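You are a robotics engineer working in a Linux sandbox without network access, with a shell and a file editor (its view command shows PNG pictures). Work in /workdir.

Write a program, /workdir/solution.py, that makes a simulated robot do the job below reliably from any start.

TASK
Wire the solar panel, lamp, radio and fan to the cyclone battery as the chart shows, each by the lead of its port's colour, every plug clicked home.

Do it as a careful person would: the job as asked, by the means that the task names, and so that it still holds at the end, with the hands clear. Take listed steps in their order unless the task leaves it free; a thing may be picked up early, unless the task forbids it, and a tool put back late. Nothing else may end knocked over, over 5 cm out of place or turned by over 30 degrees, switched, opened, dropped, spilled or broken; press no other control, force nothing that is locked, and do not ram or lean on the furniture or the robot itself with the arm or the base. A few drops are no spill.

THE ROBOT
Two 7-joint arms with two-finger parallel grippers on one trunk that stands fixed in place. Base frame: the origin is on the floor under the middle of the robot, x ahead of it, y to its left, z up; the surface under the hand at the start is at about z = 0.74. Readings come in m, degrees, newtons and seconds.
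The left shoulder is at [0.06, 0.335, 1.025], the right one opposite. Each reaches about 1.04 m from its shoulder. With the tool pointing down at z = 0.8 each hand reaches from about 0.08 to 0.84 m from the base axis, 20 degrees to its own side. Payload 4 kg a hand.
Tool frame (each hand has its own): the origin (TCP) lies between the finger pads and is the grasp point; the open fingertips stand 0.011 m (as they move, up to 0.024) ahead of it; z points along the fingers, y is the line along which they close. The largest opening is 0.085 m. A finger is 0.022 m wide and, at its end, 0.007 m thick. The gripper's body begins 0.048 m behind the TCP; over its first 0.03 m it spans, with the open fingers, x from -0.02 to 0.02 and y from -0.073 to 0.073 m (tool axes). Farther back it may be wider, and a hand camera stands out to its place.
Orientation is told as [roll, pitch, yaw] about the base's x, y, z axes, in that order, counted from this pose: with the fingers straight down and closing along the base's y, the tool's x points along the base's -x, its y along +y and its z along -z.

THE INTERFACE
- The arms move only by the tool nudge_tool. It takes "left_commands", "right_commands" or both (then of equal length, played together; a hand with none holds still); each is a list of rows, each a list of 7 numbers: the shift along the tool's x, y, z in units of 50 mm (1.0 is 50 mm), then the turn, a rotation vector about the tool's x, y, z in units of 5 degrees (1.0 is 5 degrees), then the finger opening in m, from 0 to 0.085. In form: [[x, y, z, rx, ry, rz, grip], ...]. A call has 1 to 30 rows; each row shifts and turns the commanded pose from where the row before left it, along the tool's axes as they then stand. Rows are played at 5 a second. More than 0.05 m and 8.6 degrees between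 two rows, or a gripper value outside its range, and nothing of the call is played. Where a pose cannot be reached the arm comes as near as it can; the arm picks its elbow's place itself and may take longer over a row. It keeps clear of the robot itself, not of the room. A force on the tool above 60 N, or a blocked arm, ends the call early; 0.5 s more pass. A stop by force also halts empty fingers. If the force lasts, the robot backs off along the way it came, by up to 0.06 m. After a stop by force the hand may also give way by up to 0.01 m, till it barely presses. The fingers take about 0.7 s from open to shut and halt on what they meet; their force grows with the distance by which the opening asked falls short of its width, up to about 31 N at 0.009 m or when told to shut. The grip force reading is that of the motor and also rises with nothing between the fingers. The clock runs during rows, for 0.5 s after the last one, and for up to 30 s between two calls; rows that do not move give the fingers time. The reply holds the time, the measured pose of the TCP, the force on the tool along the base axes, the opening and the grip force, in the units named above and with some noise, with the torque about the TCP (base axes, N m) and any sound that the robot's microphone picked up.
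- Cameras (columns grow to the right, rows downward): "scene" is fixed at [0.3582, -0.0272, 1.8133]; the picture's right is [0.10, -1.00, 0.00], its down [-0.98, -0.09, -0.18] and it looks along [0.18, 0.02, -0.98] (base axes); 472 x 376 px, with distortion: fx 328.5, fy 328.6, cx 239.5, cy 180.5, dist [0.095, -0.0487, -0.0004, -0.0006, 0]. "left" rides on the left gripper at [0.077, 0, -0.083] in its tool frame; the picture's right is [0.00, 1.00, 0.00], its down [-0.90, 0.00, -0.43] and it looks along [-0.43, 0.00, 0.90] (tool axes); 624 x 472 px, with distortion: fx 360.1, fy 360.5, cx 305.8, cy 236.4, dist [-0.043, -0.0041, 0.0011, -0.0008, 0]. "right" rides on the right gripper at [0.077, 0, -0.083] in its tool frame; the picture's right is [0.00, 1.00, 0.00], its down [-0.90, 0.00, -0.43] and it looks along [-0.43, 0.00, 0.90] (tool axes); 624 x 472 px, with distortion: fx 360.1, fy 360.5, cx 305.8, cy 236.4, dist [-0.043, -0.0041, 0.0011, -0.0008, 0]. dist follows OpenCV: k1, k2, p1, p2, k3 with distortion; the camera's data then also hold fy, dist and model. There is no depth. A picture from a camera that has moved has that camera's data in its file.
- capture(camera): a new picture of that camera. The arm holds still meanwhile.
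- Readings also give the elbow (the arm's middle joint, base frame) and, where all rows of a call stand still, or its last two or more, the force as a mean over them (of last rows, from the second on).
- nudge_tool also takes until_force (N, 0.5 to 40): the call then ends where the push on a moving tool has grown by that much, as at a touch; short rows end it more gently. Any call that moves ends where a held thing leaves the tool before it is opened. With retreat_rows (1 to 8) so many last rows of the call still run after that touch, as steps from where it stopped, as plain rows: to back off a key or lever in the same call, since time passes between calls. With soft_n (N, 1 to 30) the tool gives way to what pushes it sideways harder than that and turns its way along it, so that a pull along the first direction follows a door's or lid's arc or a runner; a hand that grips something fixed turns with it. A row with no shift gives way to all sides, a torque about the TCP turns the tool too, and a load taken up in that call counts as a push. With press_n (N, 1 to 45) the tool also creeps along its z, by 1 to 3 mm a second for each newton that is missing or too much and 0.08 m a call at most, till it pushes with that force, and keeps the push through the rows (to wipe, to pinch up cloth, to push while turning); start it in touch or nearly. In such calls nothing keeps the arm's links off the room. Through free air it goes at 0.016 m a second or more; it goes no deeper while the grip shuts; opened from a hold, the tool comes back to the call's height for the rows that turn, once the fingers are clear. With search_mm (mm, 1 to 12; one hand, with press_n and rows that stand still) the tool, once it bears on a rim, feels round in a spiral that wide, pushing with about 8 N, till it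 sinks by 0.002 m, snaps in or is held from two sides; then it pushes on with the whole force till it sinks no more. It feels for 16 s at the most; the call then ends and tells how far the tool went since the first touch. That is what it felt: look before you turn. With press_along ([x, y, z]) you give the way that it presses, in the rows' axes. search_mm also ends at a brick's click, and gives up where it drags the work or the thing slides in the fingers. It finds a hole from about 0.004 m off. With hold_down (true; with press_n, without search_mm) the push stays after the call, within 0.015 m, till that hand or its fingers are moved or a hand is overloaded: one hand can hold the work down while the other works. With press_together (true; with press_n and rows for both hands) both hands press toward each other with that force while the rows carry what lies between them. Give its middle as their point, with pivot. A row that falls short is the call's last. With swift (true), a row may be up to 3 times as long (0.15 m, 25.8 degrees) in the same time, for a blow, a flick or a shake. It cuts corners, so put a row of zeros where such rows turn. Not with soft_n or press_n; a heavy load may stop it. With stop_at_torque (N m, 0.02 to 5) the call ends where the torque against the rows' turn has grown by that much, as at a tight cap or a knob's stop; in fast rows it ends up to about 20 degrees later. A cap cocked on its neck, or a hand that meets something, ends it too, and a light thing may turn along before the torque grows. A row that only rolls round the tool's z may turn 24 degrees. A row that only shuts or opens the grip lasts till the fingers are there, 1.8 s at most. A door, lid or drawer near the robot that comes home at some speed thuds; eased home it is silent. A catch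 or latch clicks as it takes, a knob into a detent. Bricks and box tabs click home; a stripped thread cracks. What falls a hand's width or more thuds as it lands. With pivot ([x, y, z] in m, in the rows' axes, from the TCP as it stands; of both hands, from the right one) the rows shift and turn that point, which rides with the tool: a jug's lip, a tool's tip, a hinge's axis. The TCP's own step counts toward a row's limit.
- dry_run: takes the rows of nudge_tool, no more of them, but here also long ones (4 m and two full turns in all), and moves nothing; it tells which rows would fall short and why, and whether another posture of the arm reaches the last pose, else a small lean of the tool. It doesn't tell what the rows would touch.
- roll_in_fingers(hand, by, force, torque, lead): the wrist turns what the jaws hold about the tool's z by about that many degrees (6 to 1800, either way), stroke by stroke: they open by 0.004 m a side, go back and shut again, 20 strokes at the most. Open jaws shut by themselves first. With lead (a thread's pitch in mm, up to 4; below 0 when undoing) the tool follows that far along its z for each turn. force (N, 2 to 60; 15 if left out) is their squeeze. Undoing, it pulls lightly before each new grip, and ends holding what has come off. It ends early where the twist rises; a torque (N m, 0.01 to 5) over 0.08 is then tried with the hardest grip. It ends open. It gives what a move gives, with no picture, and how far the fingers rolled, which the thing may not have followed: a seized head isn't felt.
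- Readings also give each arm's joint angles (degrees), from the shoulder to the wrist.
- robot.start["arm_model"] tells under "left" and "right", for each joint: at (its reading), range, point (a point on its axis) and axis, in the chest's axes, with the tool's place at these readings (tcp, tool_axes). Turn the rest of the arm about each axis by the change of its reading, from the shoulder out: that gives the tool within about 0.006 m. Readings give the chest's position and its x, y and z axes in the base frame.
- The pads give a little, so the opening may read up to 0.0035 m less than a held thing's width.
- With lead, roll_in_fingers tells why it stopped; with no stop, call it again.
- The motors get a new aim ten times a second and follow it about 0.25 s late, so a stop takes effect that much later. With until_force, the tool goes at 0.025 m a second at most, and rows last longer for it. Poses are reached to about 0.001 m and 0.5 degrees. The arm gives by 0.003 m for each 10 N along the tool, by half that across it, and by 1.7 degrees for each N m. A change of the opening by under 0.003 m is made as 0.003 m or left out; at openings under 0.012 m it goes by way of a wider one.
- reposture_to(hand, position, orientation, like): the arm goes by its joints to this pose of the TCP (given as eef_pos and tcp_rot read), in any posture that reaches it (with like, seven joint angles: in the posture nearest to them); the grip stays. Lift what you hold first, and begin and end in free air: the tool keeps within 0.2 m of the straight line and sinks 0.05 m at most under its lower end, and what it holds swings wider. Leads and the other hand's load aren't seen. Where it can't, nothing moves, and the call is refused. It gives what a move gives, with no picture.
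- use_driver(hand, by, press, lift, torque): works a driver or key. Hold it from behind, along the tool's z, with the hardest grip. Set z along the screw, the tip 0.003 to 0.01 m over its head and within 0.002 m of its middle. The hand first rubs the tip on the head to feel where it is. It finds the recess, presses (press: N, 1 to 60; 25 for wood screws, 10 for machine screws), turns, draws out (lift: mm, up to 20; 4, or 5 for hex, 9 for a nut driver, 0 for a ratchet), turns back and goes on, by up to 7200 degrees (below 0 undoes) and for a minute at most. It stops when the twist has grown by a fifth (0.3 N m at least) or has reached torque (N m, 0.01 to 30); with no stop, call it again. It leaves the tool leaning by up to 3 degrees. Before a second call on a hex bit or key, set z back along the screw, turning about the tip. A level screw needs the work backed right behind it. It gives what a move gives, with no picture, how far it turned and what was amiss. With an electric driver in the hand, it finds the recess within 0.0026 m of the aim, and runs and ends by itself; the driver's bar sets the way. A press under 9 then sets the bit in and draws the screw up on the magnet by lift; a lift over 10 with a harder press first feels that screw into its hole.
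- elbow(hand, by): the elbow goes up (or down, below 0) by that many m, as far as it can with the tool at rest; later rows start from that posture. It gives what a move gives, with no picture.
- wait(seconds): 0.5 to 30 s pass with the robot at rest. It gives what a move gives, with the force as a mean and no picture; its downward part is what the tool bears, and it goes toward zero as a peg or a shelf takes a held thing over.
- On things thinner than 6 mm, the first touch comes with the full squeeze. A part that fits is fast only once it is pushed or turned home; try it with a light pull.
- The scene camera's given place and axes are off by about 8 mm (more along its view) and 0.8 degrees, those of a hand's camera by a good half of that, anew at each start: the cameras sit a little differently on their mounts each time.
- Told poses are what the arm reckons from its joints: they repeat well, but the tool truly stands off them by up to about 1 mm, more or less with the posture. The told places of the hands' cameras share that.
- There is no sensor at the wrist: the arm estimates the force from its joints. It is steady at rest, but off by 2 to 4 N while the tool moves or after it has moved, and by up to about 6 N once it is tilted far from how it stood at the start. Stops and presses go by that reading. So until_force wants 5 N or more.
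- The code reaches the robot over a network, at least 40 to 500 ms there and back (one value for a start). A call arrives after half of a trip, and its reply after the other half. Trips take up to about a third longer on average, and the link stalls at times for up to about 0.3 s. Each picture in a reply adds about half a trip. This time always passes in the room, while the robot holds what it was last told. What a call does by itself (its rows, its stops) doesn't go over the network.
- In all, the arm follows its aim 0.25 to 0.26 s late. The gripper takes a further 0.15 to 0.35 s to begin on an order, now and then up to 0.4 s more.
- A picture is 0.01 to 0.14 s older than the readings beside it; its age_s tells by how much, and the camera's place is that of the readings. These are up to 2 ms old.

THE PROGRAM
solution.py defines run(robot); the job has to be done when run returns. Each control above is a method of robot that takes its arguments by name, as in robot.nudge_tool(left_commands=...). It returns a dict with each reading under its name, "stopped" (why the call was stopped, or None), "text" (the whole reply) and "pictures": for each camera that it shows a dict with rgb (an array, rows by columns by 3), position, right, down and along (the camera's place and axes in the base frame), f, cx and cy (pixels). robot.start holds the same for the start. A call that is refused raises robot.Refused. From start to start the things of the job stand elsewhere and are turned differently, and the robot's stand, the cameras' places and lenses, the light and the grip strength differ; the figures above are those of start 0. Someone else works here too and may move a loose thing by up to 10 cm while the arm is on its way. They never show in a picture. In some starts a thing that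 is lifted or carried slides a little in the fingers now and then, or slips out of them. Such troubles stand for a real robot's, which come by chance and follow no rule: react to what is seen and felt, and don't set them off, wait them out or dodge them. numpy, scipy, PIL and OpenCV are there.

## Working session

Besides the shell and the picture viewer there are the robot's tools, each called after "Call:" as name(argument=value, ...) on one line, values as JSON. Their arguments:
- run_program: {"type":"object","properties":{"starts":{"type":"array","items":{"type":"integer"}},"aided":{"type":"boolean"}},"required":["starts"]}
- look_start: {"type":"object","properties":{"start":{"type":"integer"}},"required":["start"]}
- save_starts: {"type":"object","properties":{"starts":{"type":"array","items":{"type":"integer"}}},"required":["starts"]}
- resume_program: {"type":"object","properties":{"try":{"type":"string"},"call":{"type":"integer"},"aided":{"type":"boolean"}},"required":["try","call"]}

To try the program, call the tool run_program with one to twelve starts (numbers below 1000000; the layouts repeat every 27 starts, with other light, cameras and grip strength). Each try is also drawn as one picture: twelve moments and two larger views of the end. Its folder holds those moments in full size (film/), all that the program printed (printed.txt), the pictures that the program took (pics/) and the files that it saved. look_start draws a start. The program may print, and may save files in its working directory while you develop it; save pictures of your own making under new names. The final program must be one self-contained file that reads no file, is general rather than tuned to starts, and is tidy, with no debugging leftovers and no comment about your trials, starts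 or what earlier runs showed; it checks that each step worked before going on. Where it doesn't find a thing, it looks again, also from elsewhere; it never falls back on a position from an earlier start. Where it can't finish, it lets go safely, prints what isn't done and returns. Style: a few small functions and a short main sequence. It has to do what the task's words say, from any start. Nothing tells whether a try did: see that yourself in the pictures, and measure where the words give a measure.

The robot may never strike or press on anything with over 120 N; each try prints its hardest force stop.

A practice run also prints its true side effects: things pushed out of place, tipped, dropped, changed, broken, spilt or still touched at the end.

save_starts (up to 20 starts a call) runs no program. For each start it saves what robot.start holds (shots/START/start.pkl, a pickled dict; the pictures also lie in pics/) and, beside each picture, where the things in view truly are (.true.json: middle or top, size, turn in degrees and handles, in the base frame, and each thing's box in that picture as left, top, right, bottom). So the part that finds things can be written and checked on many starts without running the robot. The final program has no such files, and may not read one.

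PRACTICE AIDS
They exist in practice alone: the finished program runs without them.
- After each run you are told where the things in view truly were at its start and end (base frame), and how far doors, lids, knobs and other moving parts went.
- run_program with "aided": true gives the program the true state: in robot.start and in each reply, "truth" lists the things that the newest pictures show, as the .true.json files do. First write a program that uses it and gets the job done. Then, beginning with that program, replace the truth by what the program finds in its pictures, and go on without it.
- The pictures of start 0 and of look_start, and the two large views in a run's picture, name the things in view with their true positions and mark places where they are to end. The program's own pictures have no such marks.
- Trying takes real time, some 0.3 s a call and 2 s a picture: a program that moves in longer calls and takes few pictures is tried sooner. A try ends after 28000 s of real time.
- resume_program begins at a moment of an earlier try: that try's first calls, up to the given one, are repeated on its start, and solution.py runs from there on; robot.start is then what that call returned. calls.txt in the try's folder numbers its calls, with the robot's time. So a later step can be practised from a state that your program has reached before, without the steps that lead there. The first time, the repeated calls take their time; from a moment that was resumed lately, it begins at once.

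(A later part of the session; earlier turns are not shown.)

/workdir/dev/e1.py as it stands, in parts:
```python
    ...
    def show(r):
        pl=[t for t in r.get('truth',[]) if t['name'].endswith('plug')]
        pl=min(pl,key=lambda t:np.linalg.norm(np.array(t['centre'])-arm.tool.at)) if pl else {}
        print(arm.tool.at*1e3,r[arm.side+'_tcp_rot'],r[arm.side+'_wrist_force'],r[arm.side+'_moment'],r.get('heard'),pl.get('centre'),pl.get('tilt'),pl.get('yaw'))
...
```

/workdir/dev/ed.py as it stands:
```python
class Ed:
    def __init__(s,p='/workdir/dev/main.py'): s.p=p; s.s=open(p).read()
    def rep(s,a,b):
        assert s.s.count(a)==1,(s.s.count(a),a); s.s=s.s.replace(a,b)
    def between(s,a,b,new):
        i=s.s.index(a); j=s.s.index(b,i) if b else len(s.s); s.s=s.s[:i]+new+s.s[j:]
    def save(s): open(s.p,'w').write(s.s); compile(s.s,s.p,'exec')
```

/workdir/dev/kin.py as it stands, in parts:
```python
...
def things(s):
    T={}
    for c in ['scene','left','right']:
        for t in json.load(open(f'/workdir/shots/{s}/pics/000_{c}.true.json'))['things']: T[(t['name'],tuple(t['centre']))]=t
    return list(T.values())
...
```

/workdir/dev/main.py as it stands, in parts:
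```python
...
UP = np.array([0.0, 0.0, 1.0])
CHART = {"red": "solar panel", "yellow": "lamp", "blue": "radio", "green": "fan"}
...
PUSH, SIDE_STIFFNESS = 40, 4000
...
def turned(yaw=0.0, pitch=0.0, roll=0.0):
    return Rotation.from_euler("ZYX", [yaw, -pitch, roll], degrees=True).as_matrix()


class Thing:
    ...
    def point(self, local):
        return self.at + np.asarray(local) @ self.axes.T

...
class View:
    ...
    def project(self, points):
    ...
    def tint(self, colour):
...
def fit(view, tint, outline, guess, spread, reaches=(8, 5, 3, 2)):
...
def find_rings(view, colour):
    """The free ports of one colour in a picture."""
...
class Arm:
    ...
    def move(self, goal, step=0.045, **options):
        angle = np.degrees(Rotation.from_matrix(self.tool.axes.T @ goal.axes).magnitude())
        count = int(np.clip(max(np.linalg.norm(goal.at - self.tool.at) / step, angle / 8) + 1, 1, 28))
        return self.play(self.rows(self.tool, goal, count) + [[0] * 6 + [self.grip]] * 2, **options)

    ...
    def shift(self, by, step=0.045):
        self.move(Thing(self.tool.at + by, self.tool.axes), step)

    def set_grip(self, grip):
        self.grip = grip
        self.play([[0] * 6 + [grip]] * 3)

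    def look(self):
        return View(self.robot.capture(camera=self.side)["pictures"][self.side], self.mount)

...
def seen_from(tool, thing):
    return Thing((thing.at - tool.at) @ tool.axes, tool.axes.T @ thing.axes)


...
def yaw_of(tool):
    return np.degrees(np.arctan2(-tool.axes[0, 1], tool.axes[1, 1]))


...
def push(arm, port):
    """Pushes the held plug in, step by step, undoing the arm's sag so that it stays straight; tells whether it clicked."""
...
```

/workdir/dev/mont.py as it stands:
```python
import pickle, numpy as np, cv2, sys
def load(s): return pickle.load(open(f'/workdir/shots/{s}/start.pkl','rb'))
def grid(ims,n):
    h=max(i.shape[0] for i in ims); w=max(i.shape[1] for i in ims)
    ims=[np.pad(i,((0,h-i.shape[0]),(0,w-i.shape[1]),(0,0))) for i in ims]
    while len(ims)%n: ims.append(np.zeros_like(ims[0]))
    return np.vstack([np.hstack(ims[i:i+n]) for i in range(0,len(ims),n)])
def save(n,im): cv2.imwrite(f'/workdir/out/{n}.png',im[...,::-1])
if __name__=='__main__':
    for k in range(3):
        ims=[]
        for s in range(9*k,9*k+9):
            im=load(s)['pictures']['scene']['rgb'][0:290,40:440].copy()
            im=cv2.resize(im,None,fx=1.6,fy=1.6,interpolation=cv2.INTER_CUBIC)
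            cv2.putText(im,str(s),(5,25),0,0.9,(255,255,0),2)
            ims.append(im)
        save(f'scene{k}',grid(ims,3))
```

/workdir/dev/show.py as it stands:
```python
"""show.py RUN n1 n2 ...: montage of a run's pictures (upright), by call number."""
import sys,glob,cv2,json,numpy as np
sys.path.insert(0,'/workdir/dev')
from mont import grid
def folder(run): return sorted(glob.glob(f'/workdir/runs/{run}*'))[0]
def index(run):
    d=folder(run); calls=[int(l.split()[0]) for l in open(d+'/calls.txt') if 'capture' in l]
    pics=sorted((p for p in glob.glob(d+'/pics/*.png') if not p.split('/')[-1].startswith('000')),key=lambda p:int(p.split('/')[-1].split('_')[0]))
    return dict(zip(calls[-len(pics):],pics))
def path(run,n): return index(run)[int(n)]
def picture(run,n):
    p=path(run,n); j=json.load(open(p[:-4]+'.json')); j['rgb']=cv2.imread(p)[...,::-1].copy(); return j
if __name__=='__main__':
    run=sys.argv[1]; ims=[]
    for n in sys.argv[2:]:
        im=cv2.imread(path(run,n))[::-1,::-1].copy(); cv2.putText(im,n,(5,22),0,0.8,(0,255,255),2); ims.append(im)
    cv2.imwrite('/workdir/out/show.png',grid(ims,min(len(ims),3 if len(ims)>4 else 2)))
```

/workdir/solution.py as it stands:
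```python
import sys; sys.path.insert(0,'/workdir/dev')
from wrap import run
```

View /workdir/out/show.png

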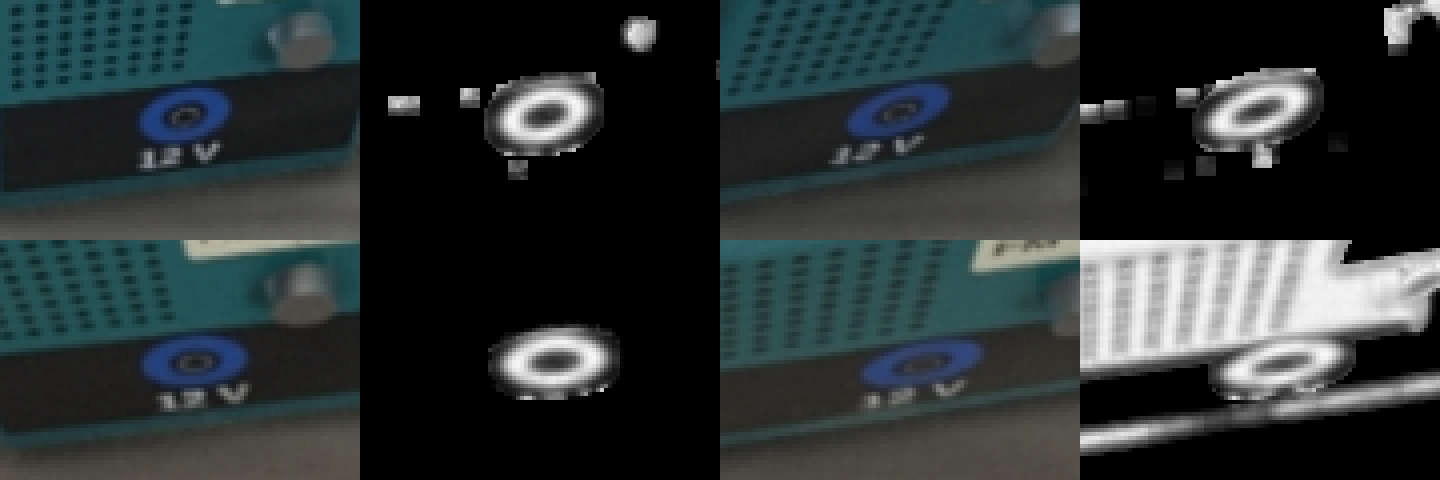

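```bash
cd /workdir; cat > dev/t8.py <<'E'
import sys,json; sys.path.insert(0,'/workdir/dev')
from main import *
from mont import load
from kin import things
np.set_printoptions(suppress=True,linewidth=200,precision=2)
R={}
for s in range(30):
    T=things(s)
    for h in('left','right'):
        p=load(s)['pictures'][h]; v=View(p,np.zeros(6)); rgb=cv2.GaussianBlur(p['rgb'].astype(np.float32),(0,0),1.0)
        table=np.median(rgb[:236].reshape(-1,3),0)
        grip=np.median(np.vstack([rgb[440:470,60:130].reshape(-1,3),rgb[440:470,490:560].reshape(-1,3)]),0)
        if s<12: print(s,h,table.round(),grip.round())
        for t in T:
            key=t['name'].split()[0] if t['name'].endswith('plug') else 'teal' if 'radio' in t['name'] else 'orange' if 'cyclone' in t['name'] else None
            if not key: continue
            at=np.array(t['centre'])+([0,0,0] if 'plug' in t['name'] else [-0.02,0,.06] if key=='teal' else [-.04,0,.06])
            u=v.project(at).astype(int)
            if not(25<u[0]<600 and 25<u[1]<290): continue
            w=rgb[u[1]-9:u[1]+10,u[0]-9:u[0]+10].reshape(-1,3); ch=w.max(1)-w.min(1); c=w[ch>=np.percentile(ch,85)].mean(0)
            for name,ref in(('raw',np.ones(3)*100),('table',table),('half',np.sqrt(table*table.mean())),('grip',grip*3)):
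                hsv=cv2.cvtColor((c/ref)[None,None].astype(np.float32),cv2.COLOR_RGB2HSV)[0,0]
                R.setdefault((key,name),[]).append([(hsv[0]+60)%360-60,hsv[1]])
for k in sorted(R): a=np.array(R[k]); print(k,len(a),np.percentile(a[:,0],[0,3,50,97,100]).round(),np.percentile(a[:,1],[0,5,50]))
E
python dev/t8.py
```

```text
0 left [124. 115. 103.] [46. 46. 44.]
0 right [124. 121. 111.] [46. 47. 45.]
1 left [122. 114. 102.] [32. 34. 32.]
1 right [120. 113. 102.] [39. 40. 39.]
2 left [ 98. 105. 104.] [43. 52. 56.]
2 right [97. 93. 88.] [35. 38. 38.]
3 left [90. 90. 86.] [34. 38. 40.]
3 right [108. 107. 107.] [39. 43. 46.]
4 left [89. 79. 67.] [32. 33. 31.]
4 right [113.  97.  87.] [37. 38. 34.]
5 left [125. 123. 116.] [48. 50. 50.]
5 right [127. 125. 118.] [44. 46. 47.]
6 left [108. 103.  95.] [48. 49. 50.]
6 right [117. 111. 102.] [32. 33. 31.]
7 left [104.  91.  78.] [45. 42. 40.]
7 right [130. 116. 107.] [47. 47. 47.]
8 left [127. 123. 116.] [51. 53. 54.]
8 right [112. 108. 100.] [42. 44. 44.]
9 left [140. 136. 128.] [45. 47. 47.]
9 right [126. 125. 123.] [44. 46. 46.]
10 left [113. 109. 104.] [38. 43. 42.]
10 right [134. 122. 112.] [47. 49. 48.]
11 left [107. 109. 101.] [40. 45. 45.]
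11 right [117. 110. 101.] [38. 39. 38.]
('blue', 'grip') 109 [221. 221. 222. 225. 226.] [0.47 0.61 0.66]
('blue', 'half') 109 [221. 221. 222. 223. 224.] [0.54 0.66 0.69]
('blue', 'raw') 109 [220. 220. 221. 222. 224.] [0.48 0.62 0.67]
('blue', 'table') 109 [221. 221. 222. 223. 224.] [0.55 0.68 0.71]
('green', 'grip') 90 [126. 127. 129. 133. 134.] [0.38 0.41 0.47]
('green', 'half') 90 [129. 130. 135. 142. 144.] [0.4  0.46 0.5 ]
('green', 'raw') 90 [115. 124. 130. 141. 147.] [0.39 0.44 0.49]
('green', 'table') 90 [130. 132. 139. 144. 149.] [0.44 0.47 0.51]
('orange', 'grip') 30 [21. 21. 24. 25. 26.] [0.68 0.69 0.75]
('orange', 'half') 30 [23. 23. 25. 27. 27.] [0.63 0.65 0.72]
('orange', 'raw') 30 [22. 23. 25. 27. 28.] [0.62 0.67 0.75]
('orange', 'table') 30 [24. 24. 26. 28. 28.] [0.6  0.62 0.7 ]
('red', 'grip') 89 [-3. -2.  0.  2.  4.] [0.63 0.66 0.71]
('red', 'half') 89 [-4. -3. -0.  1.  4.] [0.59 0.63 0.68]
('red', 'raw') 89 [-3. -2.  1.  2.  5.] [0.6  0.63 0.7 ]
('red', 'table') 89 [-8. -4. -1.  1.  2.] [0.57 0.62 0.67]
('teal', 'grip') 19 [188. 188. 190. 195. 197.] [0.44 0.45 0.54]
('teal', 'half') 19 [191. 191. 192. 197. 197.] [0.46 0.49 0.58]
('teal', 'raw') 19 [185. 185. 189. 196. 200.] [0.39 0.43 0.55]
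('teal', 'table') 19 [194. 194. 194. 200. 202.] [0.52 0.55 0.61]
('yellow', 'grip') 108 [44. 45. 48. 49. 49.] [0.71 0.73 0.76]
('yellow', 'half') 108 [49. 49. 51. 54. 56.] [0.67 0.7  0.73]
('yellow', 'raw') 108 [45. 47. 50. 54. 59.] [0.69 0.71 0.75]
('yellow', 'table') 108 [50. 50. 53. 57. 58.] [0.66 0.68 0.72]
```

```bash
cd /workdir; python - <<'E'
import sys; sys.path.insert(0,'dev')
from ed import Ed
e=Ed()
e.rep('HUES = {"red": (-3, 16), "yellow": (52, 16), "blue": (221, 20), "green": (140, 30)}','HUES = {"red": (-2, 13), "yellow": (53, 14), "blue": (222, 13), "green": (136, 25)}')
e.rep("""        grey = np.median(rgb[: len(rgb) // 2].reshape(-1, 3), axis=0) + 1
        self.hsv = cv2.cvtColor(rgb / grey, cv2.COLOR_RGB2HSV)""","""        table = np.median(rgb[: len(rgb) // 2].reshape(-1, 3), axis=0) + 1
        self.hsv = cv2.cvtColor(rgb / np.sqrt(table * table.mean()), cv2.COLOR_RGB2HSV)""")
e.rep("near = cv2.dilate(chroma, np.ones((5, 5)))","near = cv2.dilate(chroma, np.ones((7, 7)))")
e.rep("(chroma > 0.12), np.ones((5, 5)))","(chroma > 0.1), np.ones((5, 5)))")
e.rep("np.clip((vivid - 0.3) / 0.1, 0, 1)","np.clip((vivid - 0.28) / 0.1, 0, 1)")
e.rep("if band - hole - plate > 0.35:","if band - hole - plate > 0.2:")
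e.between("def push(","def let_go",'''def push(arm, way, steps, limit):
    """Pushes on step by step, undoing the arm's sag so that the tool goes straight; tells whether a plug clicked."""
    start, aimed, bias = arm.tool, arm.tool, arm.force
    for step in steps:
        load = arm.force - bias
        aside = (load - way * (load @ way)) / SIDE_STIFFNESS
        goal = Thing(start.at + way * ((arm.tool.at - start.at) @ way + step) + aside, start.axes)
        aimed = aimed.carry(seen_from(arm.tool, goal))
        reply = arm.move(goal, 0.003)
        clicked = "snap" in str(reply.get("heard"))
        if reply["stopped"] or "out of reach" in reply["text"]:
            return clicked
        if clicked or (bias - arm.force) @ way > limit:
            break
    arm.move(arm.tool.carry(seen_from(aimed, arm.tool)), 0.005)
    return clicked


''')
e.rep("""    def moved(self, step):""","""    def carry(self, local):
        return Thing(self.point(local.at), self.axes @ local.axes)

    def moved(self, step):""")
e.rep("Thing(arm.tool.point(held.at), arm.tool.axes @ held.axes)","arm.tool.carry(held)")
e.rep("if not push(arm, port):","if not push(arm, port.axes[:, 0], [0.01] + [0.004] * 16, PUSH):")
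e.rep("    arm.move(Thing(start.at + [0.08, 0, 0], axes), 0.005, until_force=38)\n","    push(arm, turned()[:, 0], [0.016] + [0.007] * 12, 28)\n")
e.save()
E
cat > dev/t9.py <<'E'
"""Re-fits the logged plug fits and ring searches with the present vision code."""
import sys,pickle; sys.path.insert(0,'/workdir/dev')
from main import *
import show
np.set_printoptions(suppress=True,linewidth=200,precision=2)
out={}
for r in sys.argv[1:]:
    for e in pickle.load(open(show.folder(r)+'/events.pkl','rb')):
        if e[0]!='fit' or not e[11]: continue
        _,n,pic,vat,vax,gat,gax,spread,tat,tax,sc,t=e
        v=View(show.picture(r,int(pic[:3])),np.zeros(6)); v.at,v.axes=vat,vax
        R=turned(t['yaw']+90,90-t['tilt']); T=Thing(np.array(t['centre'])+R[:,0]*.015,R)
        th,s=fit(v,v.tint(t['name'].split()[0]),plug_outline,Thing(gat,gax),spread)
        if np.linalg.norm(tat-T.at)<.01: out.setdefault(str(spread),[]).append([*seen_from(T,Thing(tat,tax)).at*1e3,sc,*seen_from(T,th).at*1e3,s])
for k,a in out.items(): a=np.array(a); print(k,len(a),'\n mean',a.mean(0),'\n sd',a.std(0),'\n min',a.min(0))
E
python dev/t9.py 014_start10 014_start13 012_start1; python - <<'E'
import sys; sys.path.insert(0,'dev')
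from main import *
import show
for r in('014_start2','014_start14'):
    for n in show.index(r):
        v=View(show.picture(r,n),np.zeros(6))
        print(r,n,' '.join(f'{c[0]}{x.at[1]*1e3:.0f}' for c in CHART for x in find_rings(v,c)))
E
```

```text
[0.01, 0.01, 0.0005, 10, 1] 54 
 mean [ 0.13 -0.35 -0.01  0.96  0.09 -0.34 -0.    0.96] 
 sd [1.02 0.68 0.51 0.04 1.07 0.67 0.51 0.05] 
 min [-1.64 -1.83 -0.8   0.84 -1.83 -1.77 -0.8   0.69]
[0.002, 0.002, 0.0015, 1, 4] 24 
 mean [-0.36 -0.7   0.48  0.58 -0.25 -0.68  0.4   0.59] 
 sd [0.78 0.74 0.61 0.09 0.76 0.72 0.63 0.08] 
 min [-1.5  -2.33 -0.53  0.43 -1.39 -2.02 -0.61  0.44]
[0.005, 0.0005, 0.0003, 3, 3] 16 
 mean [-0.41 -0.78  0.95  0.61 -0.31 -0.78  0.95  0.66] 
 sd [0.69 0.79 0.76 0.08 0.68 0.79 0.76 0.08] 
 min [-1.65 -2.02 -0.21  0.46 -1.71 -2.04 -0.21  0.51]
[0.005, 0.001, 0.001, 3, 3] 8 
 mean [-2.03 -0.33  1.22  0.6  -2.   -0.36  1.29  0.66] 
 sd [0.65 0.77 1.16 0.12 0.7  0.68 1.18 0.11] 
 min [-2.92 -1.15 -0.03  0.44 -2.88 -1.15 -0.01  0.51]
014_start2 5 r-22 r277 y24 y113 b-117 g-68
014_start2 9 r-29 y18 y105 b-122 b-248 g-75 g-397
014_start2 12 r-30 b-122 b-247 g-76 g-397
014_start2 16 r277 y25 y113
014_start2 19 r-22 r278 y25 y113 b-117 g-68
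014_start2 23 r-28 y19 y106 b-123 b-248 g-75 g-397
014_start2 26 r-28 r269 y19 y107 b-122 b-248 g-75 g-397
014_start2 30 r-22 r278 y25 y113 b-117 g-68
014_start14 5 r370 r79 y127 y234 b-16 g32
014_start14 9 r77 y124 b-16 b-148 g31 g-283
014_start14 12 b-147
014_start14 16 r78 r369 y125 y233
014_start14 19 r372 r82 y129 y236 b-14 g34
014_start14 23 r77 b-17 b-149 g30 g-284
014_start14 26 r77 y124 b-17 b-149 g31 g-284
014_start14 30 r371 r80 y128 y235 b-15 b-147 g33
```

Call:
run_program(starts=[2,14,18,25], aided=true)

```text
start 2: the program ran to its end; ended at 615 s after 405 calls; force stops 0; side effects: none; picture: runs/015_start2/film.png
truly, at the start (base frame, m): red lead middle [0.245, 0.114, 0.729]; red plug middle [0.353, -0.043, 0.746], turned -94.0 degrees; red plug middle [0.355, 0.266, 0.746], turned -92.0 degrees; yellow lead middle [0.348, 0.003, 0.743]; yellow plug middle [0.442, -0.028, 0.746], turned -70.0 degrees; yellow plug middle [0.393, 0.071, 0.746], turned -70.0 degrees; blue lead middle [0.362, -0.178, 0.743]; blue plug middle [0.454, -0.143, 0.746], turned -106.0 degrees; blue plug middle [0.408, -0.259, 0.746], turned -106.0 degrees; green lead middle [0.296, -0.256, 0.743]; green plug middle [0.397, -0.088, 0.746], turned -84.0 degrees; green plug middle [0.417, -0.409, 0.746], turned -84.0 degrees; storm lamp middle [0.539, 0.113, 0.827], turned -85.0 degrees; cyclone battery middle [0.555, -0.05, 0.835], turned -90.0 degrees; storm radio middle [0.547, -0.238, 0.808], turned -81.0 degrees; battery fan middle [0.544, -0.395, 0.838], turned -89.0 degrees
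truly, at the end (base frame, m): red lead middle [0.387, 0.117, 0.752]; red plug middle [0.488, -0.027, 0.782], turned -89.0 degrees; red plug middle [0.49, 0.277, 0.781], turned -89.0 degrees; yellow lead middle [0.417, 0.079, 0.777]; yellow plug middle [0.488, 0.02, 0.782], turned -89.0 degrees; yellow plug middle [0.491, 0.119, 0.782], turned -90.0 degrees; blue lead middle [0.415, -0.179, 0.773]; blue plug middle [0.49, -0.121, 0.781], turned -90.0 degrees; blue plug middle [0.488, -0.237, 0.782], turned -88.0 degrees; green lead middle [0.379, -0.234, 0.755]; green plug middle [0.49, -0.074, 0.782], turned -89.0 degrees; green plug middle [0.491, -0.395, 0.781], turned -90.0 degrees; battery fan middle [0.556, -0.395, 0.838], turned -90.0 degrees; solar panel middle [0.556, 0.277, 0.862], turned -90.0 degrees
the plug did not click into the yellow port of the lamp
the fingers did not shut on the yellow plug alone
the plug did not click into the yellow port of the battery
not done: []

start 14: the program ran to its end; ended at 592 s after 370 calls; force stops 0; side effects: none; picture: runs/015_start14/film.png
truly, at the start (base frame, m): red lead middle [0.23, 0.239, 0.743]; red plug middle [0.333, 0.077, 0.747], turned -95.0 degrees; red plug middle [0.349, 0.388, 0.746], turned -95.0 degrees; yellow lead middle [0.323, 0.112, 0.743]; yellow plug middle [0.404, 0.066, 0.746], turned -86.0 degrees; yellow plug middle [0.384, 0.174, 0.746], turned -86.0 degrees; blue lead middle [0.276, -0.05, 0.743]; blue plug middle [0.373, -0.031, 0.746], turned -116.0 degrees; blue plug middle [0.309, -0.138, 0.746], turned -115.0 degrees; green lead middle [0.261, -0.137, 0.743]; green plug middle [0.391, 0.01, 0.746], turned -95.0 degrees; green plug middle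 [0.354, -0.309, 0.746], turned -95.0 degrees; storm lamp middle [0.481, 0.229, 0.827], turned -95.0 degrees; storm radio middle [0.477, -0.137, 0.808], turned -82.0 degrees; cyclone battery middle [0.496, 0.057, 0.835], turned -90.0 degrees; solar panel middle [0.496, 0.367, 0.862], turned -91.0 degrees
truly, at the end (base frame, m): red lead middle [0.323, 0.217, 0.756]; red plug middle [0.431, 0.08, 0.781], turned -90.0 degrees; red plug middle [0.441, 0.367, 0.782], turned -90.0 degrees; yellow lead middle [0.363, 0.181, 0.771]; yellow plug middle [0.43, 0.127, 0.781], turned -88.0 degrees; yellow plug middle [0.439, 0.229, 0.781], turned -93.0 degrees; blue lead middle [0.362, -0.075, 0.772]; blue plug middle [0.43, -0.013, 0.781], turned -90.0 degrees; blue plug middle [0.44, -0.132, 0.782], turned -88.0 degrees; green lead middle [0.323, -0.125, 0.756]; green plug middle [0.431, 0.034, 0.782], turned -90.0 degrees; green plug middle [0.438, -0.29, 0.782], turned -95.0 degrees; solar panel middle [0.506, 0.367, 0.862], turned -90.0 degrees; battery fan middle [0.504, -0.294, 0.838], turned -93.0 degrees; storm lamp middle [0.504, 0.226, 0.827], turned -92.0 degrees
the red port of the battery is not where it was seen
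the red port of the battery is not where it was seen
not done: []

start 18: the program ran to its end; ended at 791 s after 453 calls; force stops 1, the hardest at 60 N; side effects: none; picture: runs/015_start18/film.png
truly, at the start (base frame, m): red lead middle [0.213, 0.018, 0.74]; red plug middle [0.317, -0.144, 0.747], turned -92.0 degrees; red plug middle [0.33, 0.171, 0.746], turned -94.0 degrees; yellow lead middle [0.317, -0.025, 0.743]; yellow plug middle [0.395, -0.077, 0.746], turned -90.0 degrees; yellow plug middle [0.383, 0.032, 0.746], turned -90.0 degrees; blue lead middle [0.272, -0.262, 0.745]; blue plug middle [0.337, -0.192, 0.746], turned -81.0 degrees; blue plug middle [0.351, -0.305, 0.746], turned -74.0 degrees; green lead middle [0.278, -0.268, 0.743]; green plug middle [0.402, -0.116, 0.746], turned -90.0 degrees; green plug middle [0.385, -0.436, 0.746], turned -99.0 degrees; battery fan middle [0.5, -0.43, 0.838], turned -86.0 degrees; storm radio middle [0.488, -0.281, 0.808], turned -94.0 degrees; cyclone battery middle [0.505, -0.1, 0.835], turned -90.0 degrees; storm lamp middle [0.484, 0.081, 0.827], turned -97.0 degrees
truly, at the end (base frame, m): red lead middle [0.335, 0.075, 0.753]; red plug middle [0.44, -0.076, 0.781], turned -91.0 degrees; red plug middle [0.441, 0.235, 0.782], turned -89.0 degrees; yellow lead middle [0.368, 0.022, 0.775]; yellow plug middle [0.441, -0.029, 0.782], turned -90.0 degrees; yellow plug middle [0.441, 0.075, 0.782], turned -90.0 degrees; blue lead middle [0.367, -0.228, 0.768]; blue plug middle [0.44, -0.17, 0.782], turned -90.0 degrees; blue plug middle [0.441, -0.283, 0.782], turned -90.0 degrees; green lead middle [0.346, -0.262, 0.76]; green plug middle [0.439, -0.123, 0.781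], turned -91.0 degrees; green plug middle [0.441, -0.428, 0.782], turned -90.0 degrees; battery fan middle [0.506, -0.428, 0.838], turned -90.0 degrees; storm radio middle [0.506, -0.283, 0.808], turned -90.0 degrees; solar panel middle [0.506, 0.235, 0.862], turned -90.0 degrees
the plug did not click into the yellow port of the lamp
the plug did not click into the yellow port of the battery
no arm reaches both the plug and its port
the blue plug slipped out of the fingers
no arm reaches both the plug and its port
not done: []

start 25: the program ran to its end; ended at 472 s after 318 calls; force stops 0; side effects: none; picture: runs/015_start25/film.png
truly, at the start (base frame, m): red lead middle [0.293, 0.21, 0.743]; red plug middle [0.423, 0.069, 0.746], turned -85.0 degrees; red plug middle [0.383, 0.378, 0.746], turned -85.0 degrees; yellow lead middle [0.326, 0.148, 0.743]; yellow plug middle [0.418, 0.13, 0.746], turned -67.0 degrees; yellow plug middle [0.365, 0.227, 0.746], turned -67.0 degrees; blue lead middle [0.337, -0.038, 0.745]; blue plug middle [0.441, -0.044, 0.746], turned -126.0 degrees; blue plug middle [0.347, -0.121, 0.747], turned -120.0 degrees; green lead middle [0.328, -0.13, 0.743]; green plug middle [0.415, 0.049, 0.746], turned -82.0 degrees; green plug middle [0.453, -0.288, 0.746], turned -85.0 degrees; storm radio middle [0.53, -0.148, 0.808], turned -96.0 degrees; storm lamp middle [0.549, 0.235, 0.827], turned -91.0 degrees; battery fan middle [0.551, -0.306, 0.838], turned -93.0 degrees; cyclone battery middle [0.555, 0.05, 0.835], turned -90.0 degrees
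truly, at the end (base frame, m): red lead middle [0.35, 0.241, 0.751]; red plug middle [0.428, 0.064, 0.746], turned -105.0 degrees; red plug middle [0.49, 0.389, 0.782], turned -90.0 degrees; yellow lead middle [0.418, 0.178, 0.776]; yellow plug middle [0.488, 0.121, 0.782], turned -90.0 degrees; yellow plug middle [0.49, 0.235, 0.782], turned -90.0 degrees; blue lead middle [0.415, -0.081, 0.776]; blue plug middle [0.49, -0.02, 0.782], turned -90.0 degrees; blue plug middle [0.487, -0.146, 0.782], turned -93.0 degrees; green lead middle [0.383, -0.139, 0.755]; green plug middle [0.489, 0.027, 0.781], turned -91.0 degrees; green plug middle [0.491, -0.308, 0.782], turned -90.0 degrees; solar panel middle [0.556, 0.389, 0.862], turned -90.0 degrees; battery fan middle [0.556, -0.308, 0.838], turned -90.0 degrees; storm lamp middle [0.556, 0.235, 0.827], turned -90.0 degrees
the fingers did not shut on the red plug alone
the red plug slipped out of the fingers
the fingers did not shut on the red plug alone
not done: ['red port of the battery']
```

```bash
cd /workdir; python dev/summ.py 015 | cut -c1-170
```

```text
== 015_start14
   57 redD L5 held[-0. 0.6 0.2]-0.3 err[0.1 1.5 0.5] y 0 t90 click n5 F13/-0 gap 0.0007 
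   80 redB L20 held[ 0.1 0.2 -0.1]-1.9 err[0.8 1.3 0.3] y 1 t90 the red port of the battery is not where it was seen
   99 redB L20 held[0.7 0.8 0.5]-1.8 err[ 0.8 1.1 -0.2] y 0 t89 the red port of the battery is not where it was seen
   115 redB L20 held[0.4 0.5 0.3]-1.5 err[ 1.6 1.3 -0.2] y 1 t89 click n7 F24/2 gap 0.0022 
   164 yellowD L20 held[0.2 0.3 0.9]0.9 err[0.7 0.9 0.8] y -0 t90 click n6 F19/2 gap 0.0019 
   189 yellowB L20 held[-0.3 0.4 0.6]0.3 err[-0. 1. 0.6] y -0 t90 click n4 F10/3 gap 0.0023 
   231 blueD R20 held[-0. -0.7 0.9]1.3 err[ 0.5 -0.5 0.8] y 0 t90 click n8 F21/-0 gap 0.0021 
   257 blueB R20 held[-0.1 -0.3 0.8]1.7 err[-0. -0.4 0.6] y 1 t90 click n4 F8/0 gap 0.0026 
   305 greenD L20 held[-0.3 0.2 0.4]0.0 err[ 0.4 1.1 -0.1] y -0 t90 click n12 F29/3 gap 0.0009 
   339 greenB L20 held[0.3 0.6 0.2]-1.4 err[ 0.8 0.9 -0.2] y -0 t90 click n6 F19/-0 gap 0.0000 
== 015_start18
   58 redD R20 held[-0.1 0.4 -1. ]-2.2 err[ 0.2 0.3 -1.1] y 1 t90 click n8 F17/0 gap -0.0001 
   87 redB R20 held[ 0.4 -0.4 -0.5]-2.6 err[ 0.3 0.1 -0.8] y -0 t90 click n5 F13/-0 gap 0.0022 
   129 yellowD L20 held[0.5 0.4 1.3]1.3 err[1.1 0.2 0.7] y -1 t90 NOCLICK@151 n7 F26/-1 the plug did not click into the yellow port of the lamp
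   153 yellowB R20 held[ 0.4 0.1 -0.1]0.3 err[ 2.2 -0.9 -3.4] y -5 t59 NOCLICK@181 n10 F44/1 the plug did not click into the yellow port of the battery
   202 yellowD L20 held[0.3 0.4 1. ]1.1 err[0.6 0.7 0.7] y 0 t90 click n6 F18/0 gap 0.0020 
   227 yellowB R20 held[-0.2 -0.5 -0.6]-1.4 err[ 0.8 0. -0.9] y -0 t90 click n6 F18/-2 gap 0.0013 
   280 blueD no arm reaches both the plug and its port
     ! 296  stopped in row 4 (left hand): the held thing left the tool; the commanded pose is now the measured one
   284 blueB L20 the blue plug slipped out of the fingers
   314 blueD no arm reaches both the plug and its port
   318 blueB L20 held[0.2 0.2 0.9]1.3 err[1.1 0.9 0.7] y -0 t90 click n5 F11/2 gap 0.0009 
   358 blueD L20 held[0.5 0.5 0.7]-1.4 err[ 1.9 0.4 -1.3] y -0 t86 click n6 F13/0 gap 0.0015 
   401 greenD R15 held[-0.2 0.1 -1. ]-2.4 err[ 0.1 0.8 -0.9] y 1 t90 click n6 F20/1 gap -0.0000 
   425 greenB R20 held[ 0.4 0.7 -0.4]-3.0 err[-0. 0.4 0.1] y 1 t90 click n5 F12/1 gap 0.0009 
== 015_start2
   57 redD R20 held[ 0.1 0.1 -0. ]-0.5 err[-0.2 -0.2 0. ] y -0 t90 click n8 F22/1 gap 0.0018 
   86 redB R20 held[ 0.8 -0.2 0.6]-1.8 err[0.4 1.4 0.2] y 2 t90 click n6 F16/3 gap 0.0015 
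     ! 157  stopped in row 4 (left hand): the held thing left the tool; the commanded pose is now the measured one
   128 yellowD L20 held[-0.1 -0.5 -0.1]-0.2 err[-1. -0.3 0.2] y -0 t90 NOCLICK@155 n12 F46/-2 the plug did not click into the yellow port of the lamp
   161 yellowB L20 the fingers did not shut on the yellow plug alone
   187 yellowD L20 held[-0.5 -0.2 -0.1]0.1 err[-0.8 0.3 -0.4] y -0 t90 click n7 F20/0 gap 0.0002 
   213 yellowB L20 held[-0. -0. -0.3]-0.1 err[-1.2 -0.3 -0.4] y -0 t90 NOCLICK@239 n10 F39/-1 the plug did not click into the yellow port of the battery
   245 yellowB L20 held[-0. 0.2 -0.2]0.5 err[-1.3 0.4 -0.1] y 0 t90 click n7 F22/-0 gap 0.0014 
   284 blueD L20 held[0.1 0. 0.1]0.1 err[-1.4 -0.3 -0.3] y -1 t90 click n5 F9/-2 gap 0.0014 
   311 blueB R20 held[0.4 0.1 0.4]0.3 err[-0.2 0.2 0.4] y 0 t90 click n6 F18/-0 gap 0.0005 
   353 greenD R20 held[-0.4 0.3 0.3]0.0 err[-0.1 0.6 0.5] y 1 t90 click n5 F13/1 gap 0.0013 
   376 greenB R20 held[0.2 0.2 0. ]-1.1 err[0. 0.8 0.2] y 0 t90 click n7 F20/2 gap -0.0007 
== 015_start25
   58 redD L10 held[-1. -0.6 -0.9]-0.3 err[-0. -1.7 -0.8] y -0 t90 click n5 F11/-1 gap 0.0001 
   81 redB L20 the fingers did not shut on the red plug alone
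     ! 100  stopped in row 7 (left hand): the held thing left the tool; the commanded pose is now the measured one
   92 redB L20 the red plug slipped out of the fingers
   104 redB L20 the fingers did not shut on the red plug alone
   129 yellowD R20 held[ 0.2 -0.5 -0.2]-0.7 err[-0.7 -0.4 0.1] y -0 t90 click n6 F13/1 gap 0.0007 
   157 yellowB L20 held[-0. -1. -0.]0.4 err[-0.1 -1.9 0.2] y 1 t90 click n5 F13/2 gap 0.0023 
   200 blueD R20 held[ 0.4 -0.1 -0.3]-1.7 err[-0.6 0.4 -0.8] y -0 t88 click n5 F13/4 gap 0.0006 
   224 blueB R20 held[ 0. -0.3 -0.3]-0.8 err[-0.6 -0.3 -0.6] y -1 t90 click n5 F12/-2 gap -0.0009 
   261 greenD R20 held[ 0.3 0.5 -0.1]-0.3 err[-0.6 0.5 -0. ] y -0 t90 click n6 F17/-1 gap 0.0004 
   285 greenB L20 held[ 0.6 -0.4 0.1]-2.2 err[ 0.1 -1.7 -0.1] y 0 t90 click n6 F16/-0 gap 0.0003 
```

```bash
cd /workdir; cat > dev/p.sh <<'E'
#!/bin/bash
awk -v a=$2 -v b=$3 '$1>=a && $1<=b' /workdir/runs/$1/log.txt | grep -v '^ *[0-9]* *[0-9]* *[<>]\(let_go\|line_up\|update_port  \|look_at\|find_plugs  \|push\|lay_down\)' | sed 's/  */ /g; s/\.nudge //' | if [ -z "$4" ]; then sed 's/ q \[[^]]*\]//'; else cat; fi | cut -c1-170
E
chmod +x dev/p.sh; grep -n STOP runs/015_start18/log.txt | sed 's/  */ /g'| cut -c1-200; dev/p.sh 015_start18 143 154; echo; dev/p.sh 015_start2 142 158; echo;  dev/p.sh 015_start2 228 240
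```

```text
247:151 275 .nudge l [436.9 75.6 805.1] [0.4, -18.6, -1.1] F [0.6, -1.2, 0.0] w 0.0 q [14, 41, -40, 118, 74, 40, 73] STOP !! stopped in row 3 (left hand): the force on the tool passed its limit at 60 
307:185 331 .nudge r [392.2 -65.3 791.4] [-0.3, -20.3, -28.8] F [-0.6, 0.7, 1.3] w 0.0128 q [28, 44, -37, 115, 66, 50, 41] {'until_force': 6} STOP
519:296 526 .nudge l [ 331.7 -193.6 828.3] [0.2, -19.9, 8.9] F [0.0, -1.1, -1.1] w 0.0 q [50, 57, -46, 77, 62, 72, 62] STOP !! stopped in row 4 (left hand): the held thing left the tool; the commanded
143 264 l [418. 77.2 803.1] [0.1, -18.6, -0.8] F [-0.6, -1.1, 0.3] w 0.0128 
144 264 .pic 144_left
145 266 l [426.6 76.6 803.4] [0.0, -18.3, -1.0] F [-5.5, -1.5, -0.3] w 0.0128 
146 268 l [428.1 76.1 802. ] [0.1, -18.2, -0.9] F [-10.1, -0.9, 0.1] w 0.0128 
147 269 l [428.7 76.4 802.2] [-0.1, -18.2, -0.9] F [-14.5, -1.5, 0.0] w 0.0128 
148 271 l [430.9 75.4 803.2] [0.2, -18.3, -0.8] F [-15.5, -2.4, 0.3] w 0.0124 
149 272 l [432.9 76.2 804.6] [-0.2, -18.4, -1.0] F [-20.8, -5.7, 3.4] w 0.0116 
150 274 l [433.5 75.8 804. ] [0.2, -18.5, -1.0] F [-26.0, -3.8, 6.1] w 0.0116 
151 275 l [436.9 75.6 805.1] [0.4, -18.6, -1.1] F [0.6, -1.2, 0.0] w 0.0 STOP !! stopped in row 3 (left hand): the force on the tool passed its limit at 60 N (the reading
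152 277 l [436.8 75.7 805.3] [0.3, -18.8, -1.1] F [0.4, -1.3, 0.3] w 0.0248 
153 278 l [421.2 75.7 852.8] [0.3, -18.8, -1.1] F [-0.8, -1.6, -1.4] w 0.0248 
153 278 <plug_in TROUBLE the plug did not click into the yellow port of the lamp
153 278 >plug_in <yellowB [451.2 -40.6 782. ] -0.5>
153 278 >find_plug <yellowB [451.2 -40.6 782. ] -0.5>
154 280 l [364.5 76.2 853.3] [0.3, -18.8, -1.1] F [0.6, -1.3, -1.4] w 0.0248 

142 225 l [467. 116.8 803.3] [0.0, -20.6, 0.3] F [-0.3, -0.6, 1.7] w 0.0129 
143 225 .pic 143_left
144 227 l [474.6 116.1 803.2] [0.0, -20.4, 0.2] F [-5.0, -0.8, 2.9] w 0.0129 
145 228 l [475.7 116.1 803.1] [0.0, -20.0, 0.2] F [-9.3, -0.5, 1.9] w 0.0129 
146 230 l [477. 116.2 801.9] [0.1, -20.5, 0.0] F [-13.0, -1.7, 0.2] w 0.0129 
147 231 l [477.8 116.2 801.7] [0.1, -20.1, -0.1] F [-16.8, -2.3, -0.4] w 0.0129 
148 233 l [479.1 116.6 801.8] [-0.3, -20.2, 0.4] F [-20.5, -2.7, -0.6] w 0.0129 
149 234 l [482.6 116.2 802.6] [0.2, -20.4, 0.3] F [-23.7, -0.8, -1.6] w 0.0129 
150 236 l [486.9 116.4 802.7] [0.1, -20.4, 0.1] F [-22.4, -2.3, -3.2] w 0.0125 
151 237 l [486.9 116.5 802.7] [-0.1, -20.6, 0.1] F [-28.4, -1.5, -0.6] w 0.0125 
152 238 l [487. 116.4 802.9] [0.1, -20.4, 0.1] F [-35.5, 0.2, 5.9] w 0.0125 
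153 240 l [487.1 116.5 803.1] [0.0, -19.9, 0.1] F [-37.1, 0.2, -0.7] w 0.0125 
154 241 l [486.9 116.4 802.9] [0.2, -20.5, 0.0] F [-45.9, -2.1, 1.3] w 0.0125 
155 244 l [486.8 116.3 802.9] [0.2, -20.6, 0.2] F [1.5, -2.8, -0.6] w 0.0125 
156 246 l [432.3 116.2 802.7] [0.3, -20.5, -0.3] F [2.1, -0.2, 0.9] w 0.0125 
157 247 l [431.5 116.6 851. ] [0.3, -20.5, -0.3] F [0.8, -1.2, -1.6] w 0.0 STOP !! stopped in row 4 (left hand): the held thing left the tool; the commanded pose is now t
158 249 l [386. 66.7 798.7] [0.1, -20.3, 21.5] F [2.2, 0.1, 0.3] w 0.0 

228 346 l [465.8 21.5 804.8] [-0.6, -20.4, -0.3] F [1.5, -0.3, -0.9] w 0.0129 
229 346 .pic 229_left
230 348 l [473.4 21. 805.6] [-0.6, -20.3, -0.3] F [-2.5, 0.4, 2.5] w 0.0129 
231 350 l [474.7 20.8 805.2] [-0.5, -19.9, -0.5] F [-6.7, -0.5, 3.4] w 0.0129 
232 352 l [476.1 20.8 804.5] [-0.3, -20.1, -0.6] F [-10.3, -1.4, 2.2] w 0.0129 
233 353 l [477.1 20.8 804. ] [-0.4, -20.1, -0.6] F [-15.8, -0.7, 2.2] w 0.0125 
234 354 l [478.4 21.2 804.1] [-0.6, -19.9, -0.6] F [-18.6, -1.2, -0.3] w 0.0125 
235 356 l [481.6 21.3 805.2] [-0.9, -20.2, -0.1] F [-19.2, -1.5, -0.1] w 0.0125 
236 357 l [486.8 21.5 805.8] [-0.5, -20.5, -0.2] F [-23.3, 1.0, 7.9] w 0.0125 
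237 359 l [487. 21.4 805.9] [-0.2, -20.1, -0.3] F [-22.3, 0.2, -0.5] w 0.0125 
238 360 l [487. 21.4 805.9] [-0.3, -20.1, -0.4] F [-38.7, 1.7, 15.6] w 0.0125 
239 362 l [486.9 21.2 805.9] [0.2, -20.1, -0.6] F [0.6, 3.0, -0.4] w 0.0125 
240 364 l [431.9 20.9 806.5] [0.1, -20.1, -0.7] F [0.0, -1.0, 0.5] w 0.0125 
```

```bash
cd /workdir; cat > dev/e1.py <<'E'
import sys; sys.path.insert(0,'/workdir/dev')
from main import *
import json
np.set_printoptions(suppress=True,linewidth=200,precision=1)
C=json.load(open('/workdir/dev/e1.json'))
def run(robot):
    arm=Arm(robot,C['side']); arm.grip=0.0
    axis=turned(yaw_of(arm.tool))[:,0]
    play=arm.play
    def show(rows,**k):
        r=play(rows,**k)
        pl=[t for t in r.get('truth',[]) if t['name'].endswith('plug')]
        pl=min(pl,key=lambda t:np.linalg.norm(np.array(t['centre'])-arm.tool.at)) if pl else {}
        print(arm.tool.at*1e3,r[arm.side+'_wrist_force'],arm.width,r[arm.side+'_finger_force'],r.get('heard') or '',pl.get('centre'),pl.get('tilt'),pl.get('yaw'),r['stopped'] or '')
        return r
    arm.play=show
    push(arm,axis,[.01]+[.003]*5,8)
    arm.set_grip(0.018)
    arm.shift(-axis*C['back']-UP*C['down'],.004)
    arm.set_grip(C['grip'])
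    if push(arm,axis,[.005]*14,40): print('again'); push(arm,axis,[.012]+[.005]*8,42)
    arm.look()
E
echo '{"side":"left","back":0.003,"down":0.009,"grip":0}' > dev/e1.json; echo "import sys; sys.path.insert(0,'/workdir/dev')
from e1 import run" > solution.py
```

```text
(no output)
```

Call:
resume_program(try="015_start2", call=142, aided=true)

```text
start 2: the program ran to its end; ended at 255 s after 20 calls; force stops 0; side effects: cb lamp is still touched; cb yellow lead b is still touched; picture: runs/016_start2/film.png
truly, at the start (base frame, m): red lead middle [0.245, 0.114, 0.729]; red plug middle [0.353, -0.043, 0.746], turned -94.0 degrees; red plug middle [0.355, 0.266, 0.746], turned -92.0 degrees; yellow lead middle [0.348, 0.003, 0.743]; yellow plug middle [0.442, -0.028, 0.746], turned -70.0 degrees; yellow plug middle [0.393, 0.071, 0.746], turned -70.0 degrees; blue lead middle [0.362, -0.178, 0.743]; blue plug middle [0.454, -0.143, 0.746], turned -106.0 degrees; blue plug middle [0.408, -0.259, 0.746], turned -106.0 degrees; green lead middle [0.296, -0.256, 0.743]; green plug middle [0.397, -0.088, 0.746], turned -84.0 degrees; green plug middle [0.417, -0.409, 0.746], turned -84.0 degrees; storm lamp middle [0.539, 0.113, 0.827], turned -85.0 degrees; cyclone battery middle [0.555, -0.05, 0.835], turned -90.0 degrees; storm radio middle [0.547, -0.238, 0.808], turned -81.0 degrees; battery fan middle [0.544, -0.395, 0.838], turned -89.0 degrees
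truly, at the end (base frame, m): red lead middle [0.379, 0.124, 0.755]; red plug middle [0.489, -0.026, 0.781], turned -90.0 degrees; yellow lead middle [0.404, 0.074, 0.758]; yellow plug middle [0.446, -0.019, 0.747], turned -116.0 degrees; yellow plug middle [0.49, 0.117, 0.781], turned -91.0 degrees; blue lead middle [0.362, -0.178, 0.743]; blue plug middle [0.454, -0.143, 0.746], turned -106.0 degrees; blue plug middle [0.408, -0.259, 0.746], turned -106.0 degrees; green lead middle [0.296, -0.256, 0.743]; green plug middle [0.397, -0.088, 0.746], turned -84.0 degrees; green plug middle [0.417, -0.409, 0.746], turned -84.0 degrees; storm lamp middle [0.556, 0.116, 0.827], turned -90.0 degrees; solar panel middle [0.556, 0.277, 0.862], turned -90.0 degrees; cyclone battery middle [0.555, -0.05, 0.835], turned -90.0 degrees; battery fan middle [0.544, -0.395, 0.838], turned -89.0 degrees; storm radio middle [0.547, -0.238, 0.808], turned -81.0 degrees
[474.4 116.4 803.2] [-4.9, 0.0, 2.8] 0.0129 29.0  [0.483, 0.116, 0.781] 91 -90.0 
[475.5 116.4 803.3] [-7.4, -0.7, 1.5] 0.0129 29.1  [0.484, 0.116, 0.781] 91 -90.0 
[476.6 116.4 802.6] [-10.2, -1.0, 0.5] 0.0129 28.8  [0.485, 0.116, 0.781] 93 -90.0 
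[476.6 116.4 802.6] [0.7, 0.2, 0.5] 0.0129 28.4  [0.485, 0.116, 0.781] 93 -90.0 
[476.6 116.4 802.7] [0.9, 0.1, 0.7] 0.0175 0.1  [0.485, 0.116, 0.781] 93 -90.0 
[473.8 116.4 793.5] [0.5, 0.5, 1.1] 0.0175 0.0  [0.485, 0.116, 0.781] 93 -90.0 
[473.8 116.5 793.6] [0.4, 0.4, 1.1] 0.0129 28.7  [0.485, 0.116, 0.781] 93 -90.0 
[473.9 116.4 793.8] [-9.1, 1.6, 4.1] 0.0129 28.3  [0.485, 0.116, 0.781] 92 -90.0 
[474.7 116.4 793.6] [-15.9, 2.6, 5.7] 0.0129 28.2  [0.486, 0.116, 0.781] 92 -90.0 
[475.7 117.  793.6] [-22.1, 1.8, 3.9] 0.0129 28.5  [0.487, 0.117, 0.781] 93 -91.0 
[477.  116.6 792.7] [-26.3, 1.0, 3.1] 0.0129 28.3  [0.487, 0.116, 0.78] 94 -90.0 
[482.5 116.4 792.9] [-24.6, 0.1, 2.4] 0.0129 28.6 snap [0.49, 0.116, 0.781] 94 -91.0 
[482.5 116.5 792.8] [1.3, -0.7, 1.0] 0.0129 28.3  [0.49, 0.116, 0.781] 94 -91.0 
again
[482.8 116.4 793.2] [-21.0, 2.8, 8.3] 0.0129 28.8  [0.49, 0.116, 0.781] 93 -91.0 
[482.8 116.4 793.2] [-27.3, 2.1, 9.1] 0.0129 28.8  [0.49, 0.116, 0.781] 93 -91.0 
[485.1 116.7 792.7] [-31.5, 1.5, 6.5] 0.0129 28.0  [0.49, 0.117, 0.781] 93 -91.0 
[487.3 116.7 792.6] [-36.6, 0.9, 3.9] 0.0129 29.1  [0.49, 0.117, 0.781] 93 -91.0 
[487.3 116.7 792.6] [-42.7, 0.5, 4.0] 0.0129 28.1  [0.49, 0.117, 0.781] 92 -91.0 
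[487.3 116.7 792.7] [-0.5, -0.5, 0.2] 0.0129 28.8  [0.49, 0.117, 0.781] 92 -91.0
```

```bash
cd /workdir; echo '{"side":"left","back":0.027,"down":0.009,"grip":0}' > dev/e1.json
```

```text
(no output)
```

Call:
resume_program(try="015_start2", call=142, aided=true)

```text
start 2: the program ran to its end; ended at 254 s after 19 calls; force stops 0; side effects: cb yellow lead b is still touched; picture: runs/017_start2/film.png
truly, at the start (base frame, m): red lead middle [0.245, 0.114, 0.729]; red plug middle [0.353, -0.043, 0.746], turned -94.0 degrees; red plug middle [0.355, 0.266, 0.746], turned -92.0 degrees; yellow lead middle [0.348, 0.003, 0.743]; yellow plug middle [0.442, -0.028, 0.746], turned -70.0 degrees; yellow plug middle [0.393, 0.071, 0.746], turned -70.0 degrees; blue lead middle [0.362, -0.178, 0.743]; blue plug middle [0.454, -0.143, 0.746], turned -106.0 degrees; blue plug middle [0.408, -0.259, 0.746], turned -106.0 degrees; green lead middle [0.296, -0.256, 0.743]; green plug middle [0.397, -0.088, 0.746], turned -84.0 degrees; green plug middle [0.417, -0.409, 0.746], turned -84.0 degrees; storm lamp middle [0.539, 0.113, 0.827], turned -85.0 degrees; cyclone battery middle [0.555, -0.05, 0.835], turned -90.0 degrees; storm radio middle [0.547, -0.238, 0.808], turned -81.0 degrees; battery fan middle [0.544, -0.395, 0.838], turned -89.0 degrees
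truly, at the end (base frame, m): red lead middle [0.379, 0.124, 0.755]; red plug middle [0.489, -0.026, 0.781], turned -90.0 degrees; red plug middle [0.49, 0.277, 0.781], turned -89.0 degrees; yellow lead middle [0.404, 0.074, 0.76]; yellow plug middle [0.445, -0.019, 0.747], turned -116.0 degrees; yellow plug middle [0.491, 0.116, 0.782], turned -90.0 degrees; blue lead middle [0.362, -0.178, 0.743]; blue plug middle [0.454, -0.143, 0.746], turned -106.0 degrees; blue plug middle [0.408, -0.259, 0.746], turned -106.0 degrees; green lead middle [0.296, -0.256, 0.743]; green plug middle [0.397, -0.088, 0.746], turned -84.0 degrees; green plug middle [0.417, -0.409, 0.746], turned -84.0 degrees; storm lamp middle [0.556, 0.116, 0.827], turned -90.0 degrees; solar panel middle [0.556, 0.277, 0.862], turned -90.0 degrees; cyclone battery middle [0.555, -0.05, 0.835], turned -90.0 degrees; battery fan middle [0.544, -0.395, 0.838], turned -89.0 degrees
[474.4 116.4 803.2] [-4.9, 0.0, 2.8] 0.0129 29.0  [0.483, 0.116, 0.781] 91 -90.0 
[475.5 116.4 803.3] [-7.4, -0.7, 1.5] 0.0129 29.1  [0.484, 0.116, 0.781] 91 -90.0 
[476.6 116.4 802.6] [-10.2, -1.0, 0.5] 0.0129 28.8  [0.485, 0.116, 0.781] 93 -90.0 
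[476.6 116.4 802.6] [0.7, 0.2, 0.5] 0.0129 28.4  [0.485, 0.116, 0.781] 93 -90.0 
[476.6 116.4 802.7] [0.9, 0.1, 0.7] 0.0175 0.1  [0.485, 0.116, 0.781] 93 -90.0 
[449.5 116.  793.2] [0.9, -1.9, -0.3] 0.0175 0.0  [0.485, 0.116, 0.781] 93 -90.0 
[449.6 116.  793.1] [1.2, -2.2, -0.2] 0.0073 28.2  [0.485, 0.116, 0.781] 93 -90.0 
[449.9 116.  792. ] [-7.1, -1.1, 1.3] 0.0073 28.4  [0.485, 0.116, 0.78] 94 -89.0 
[450.  116.  791.2] [-12.9, -1.2, -1.1] 0.0073 28.8  [0.485, 0.116, 0.78] 95 -90.0 
[451.1 115.8 791.6] [-20.8, -1.0, -0.8] 0.0073 27.9  [0.486, 0.116, 0.78] 95 -90.0 
[456.5 117.  794.3] [-19.9, -1.5, 0.0] 0.0076 28.4 snap [0.491, 0.117, 0.782] 91 -91.0 
[456.5 117.1 794.4] [1.0, -1.9, 0.6] 0.0076 28.1  [0.491, 0.117, 0.782] 91 -91.0 
again
[456.7 116.7 794. ] [-19.4, -0.3, 7.2] 0.0076 28.5  [0.491, 0.116, 0.781] 91 -90.0 
[456.8 116.8 793.9] [-26.9, -1.5, 4.3] 0.0076 28.4  [0.491, 0.116, 0.781] 92 -90.0 
[460.  116.8 793.2] [-28.5, -2.3, 1.4] 0.0079 28.3  [0.491, 0.117, 0.782] 91 -90.0 
[460.2 116.7 793.6] [-35.5, -2.2, 1.9] 0.0083 28.6  [0.491, 0.116, 0.782] 90 -90.0 
[460.2 116.8 793.7] [-42.5, -2.2, 3.5] 0.0083 28.7  [0.491, 0.116, 0.782] 90 -90.0 
[460.2 116.7 793.7] [1.6, -2.8, 2.1] 0.0079 28.6  [0.491, 0.116, 0.782] 90 -90.0
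```

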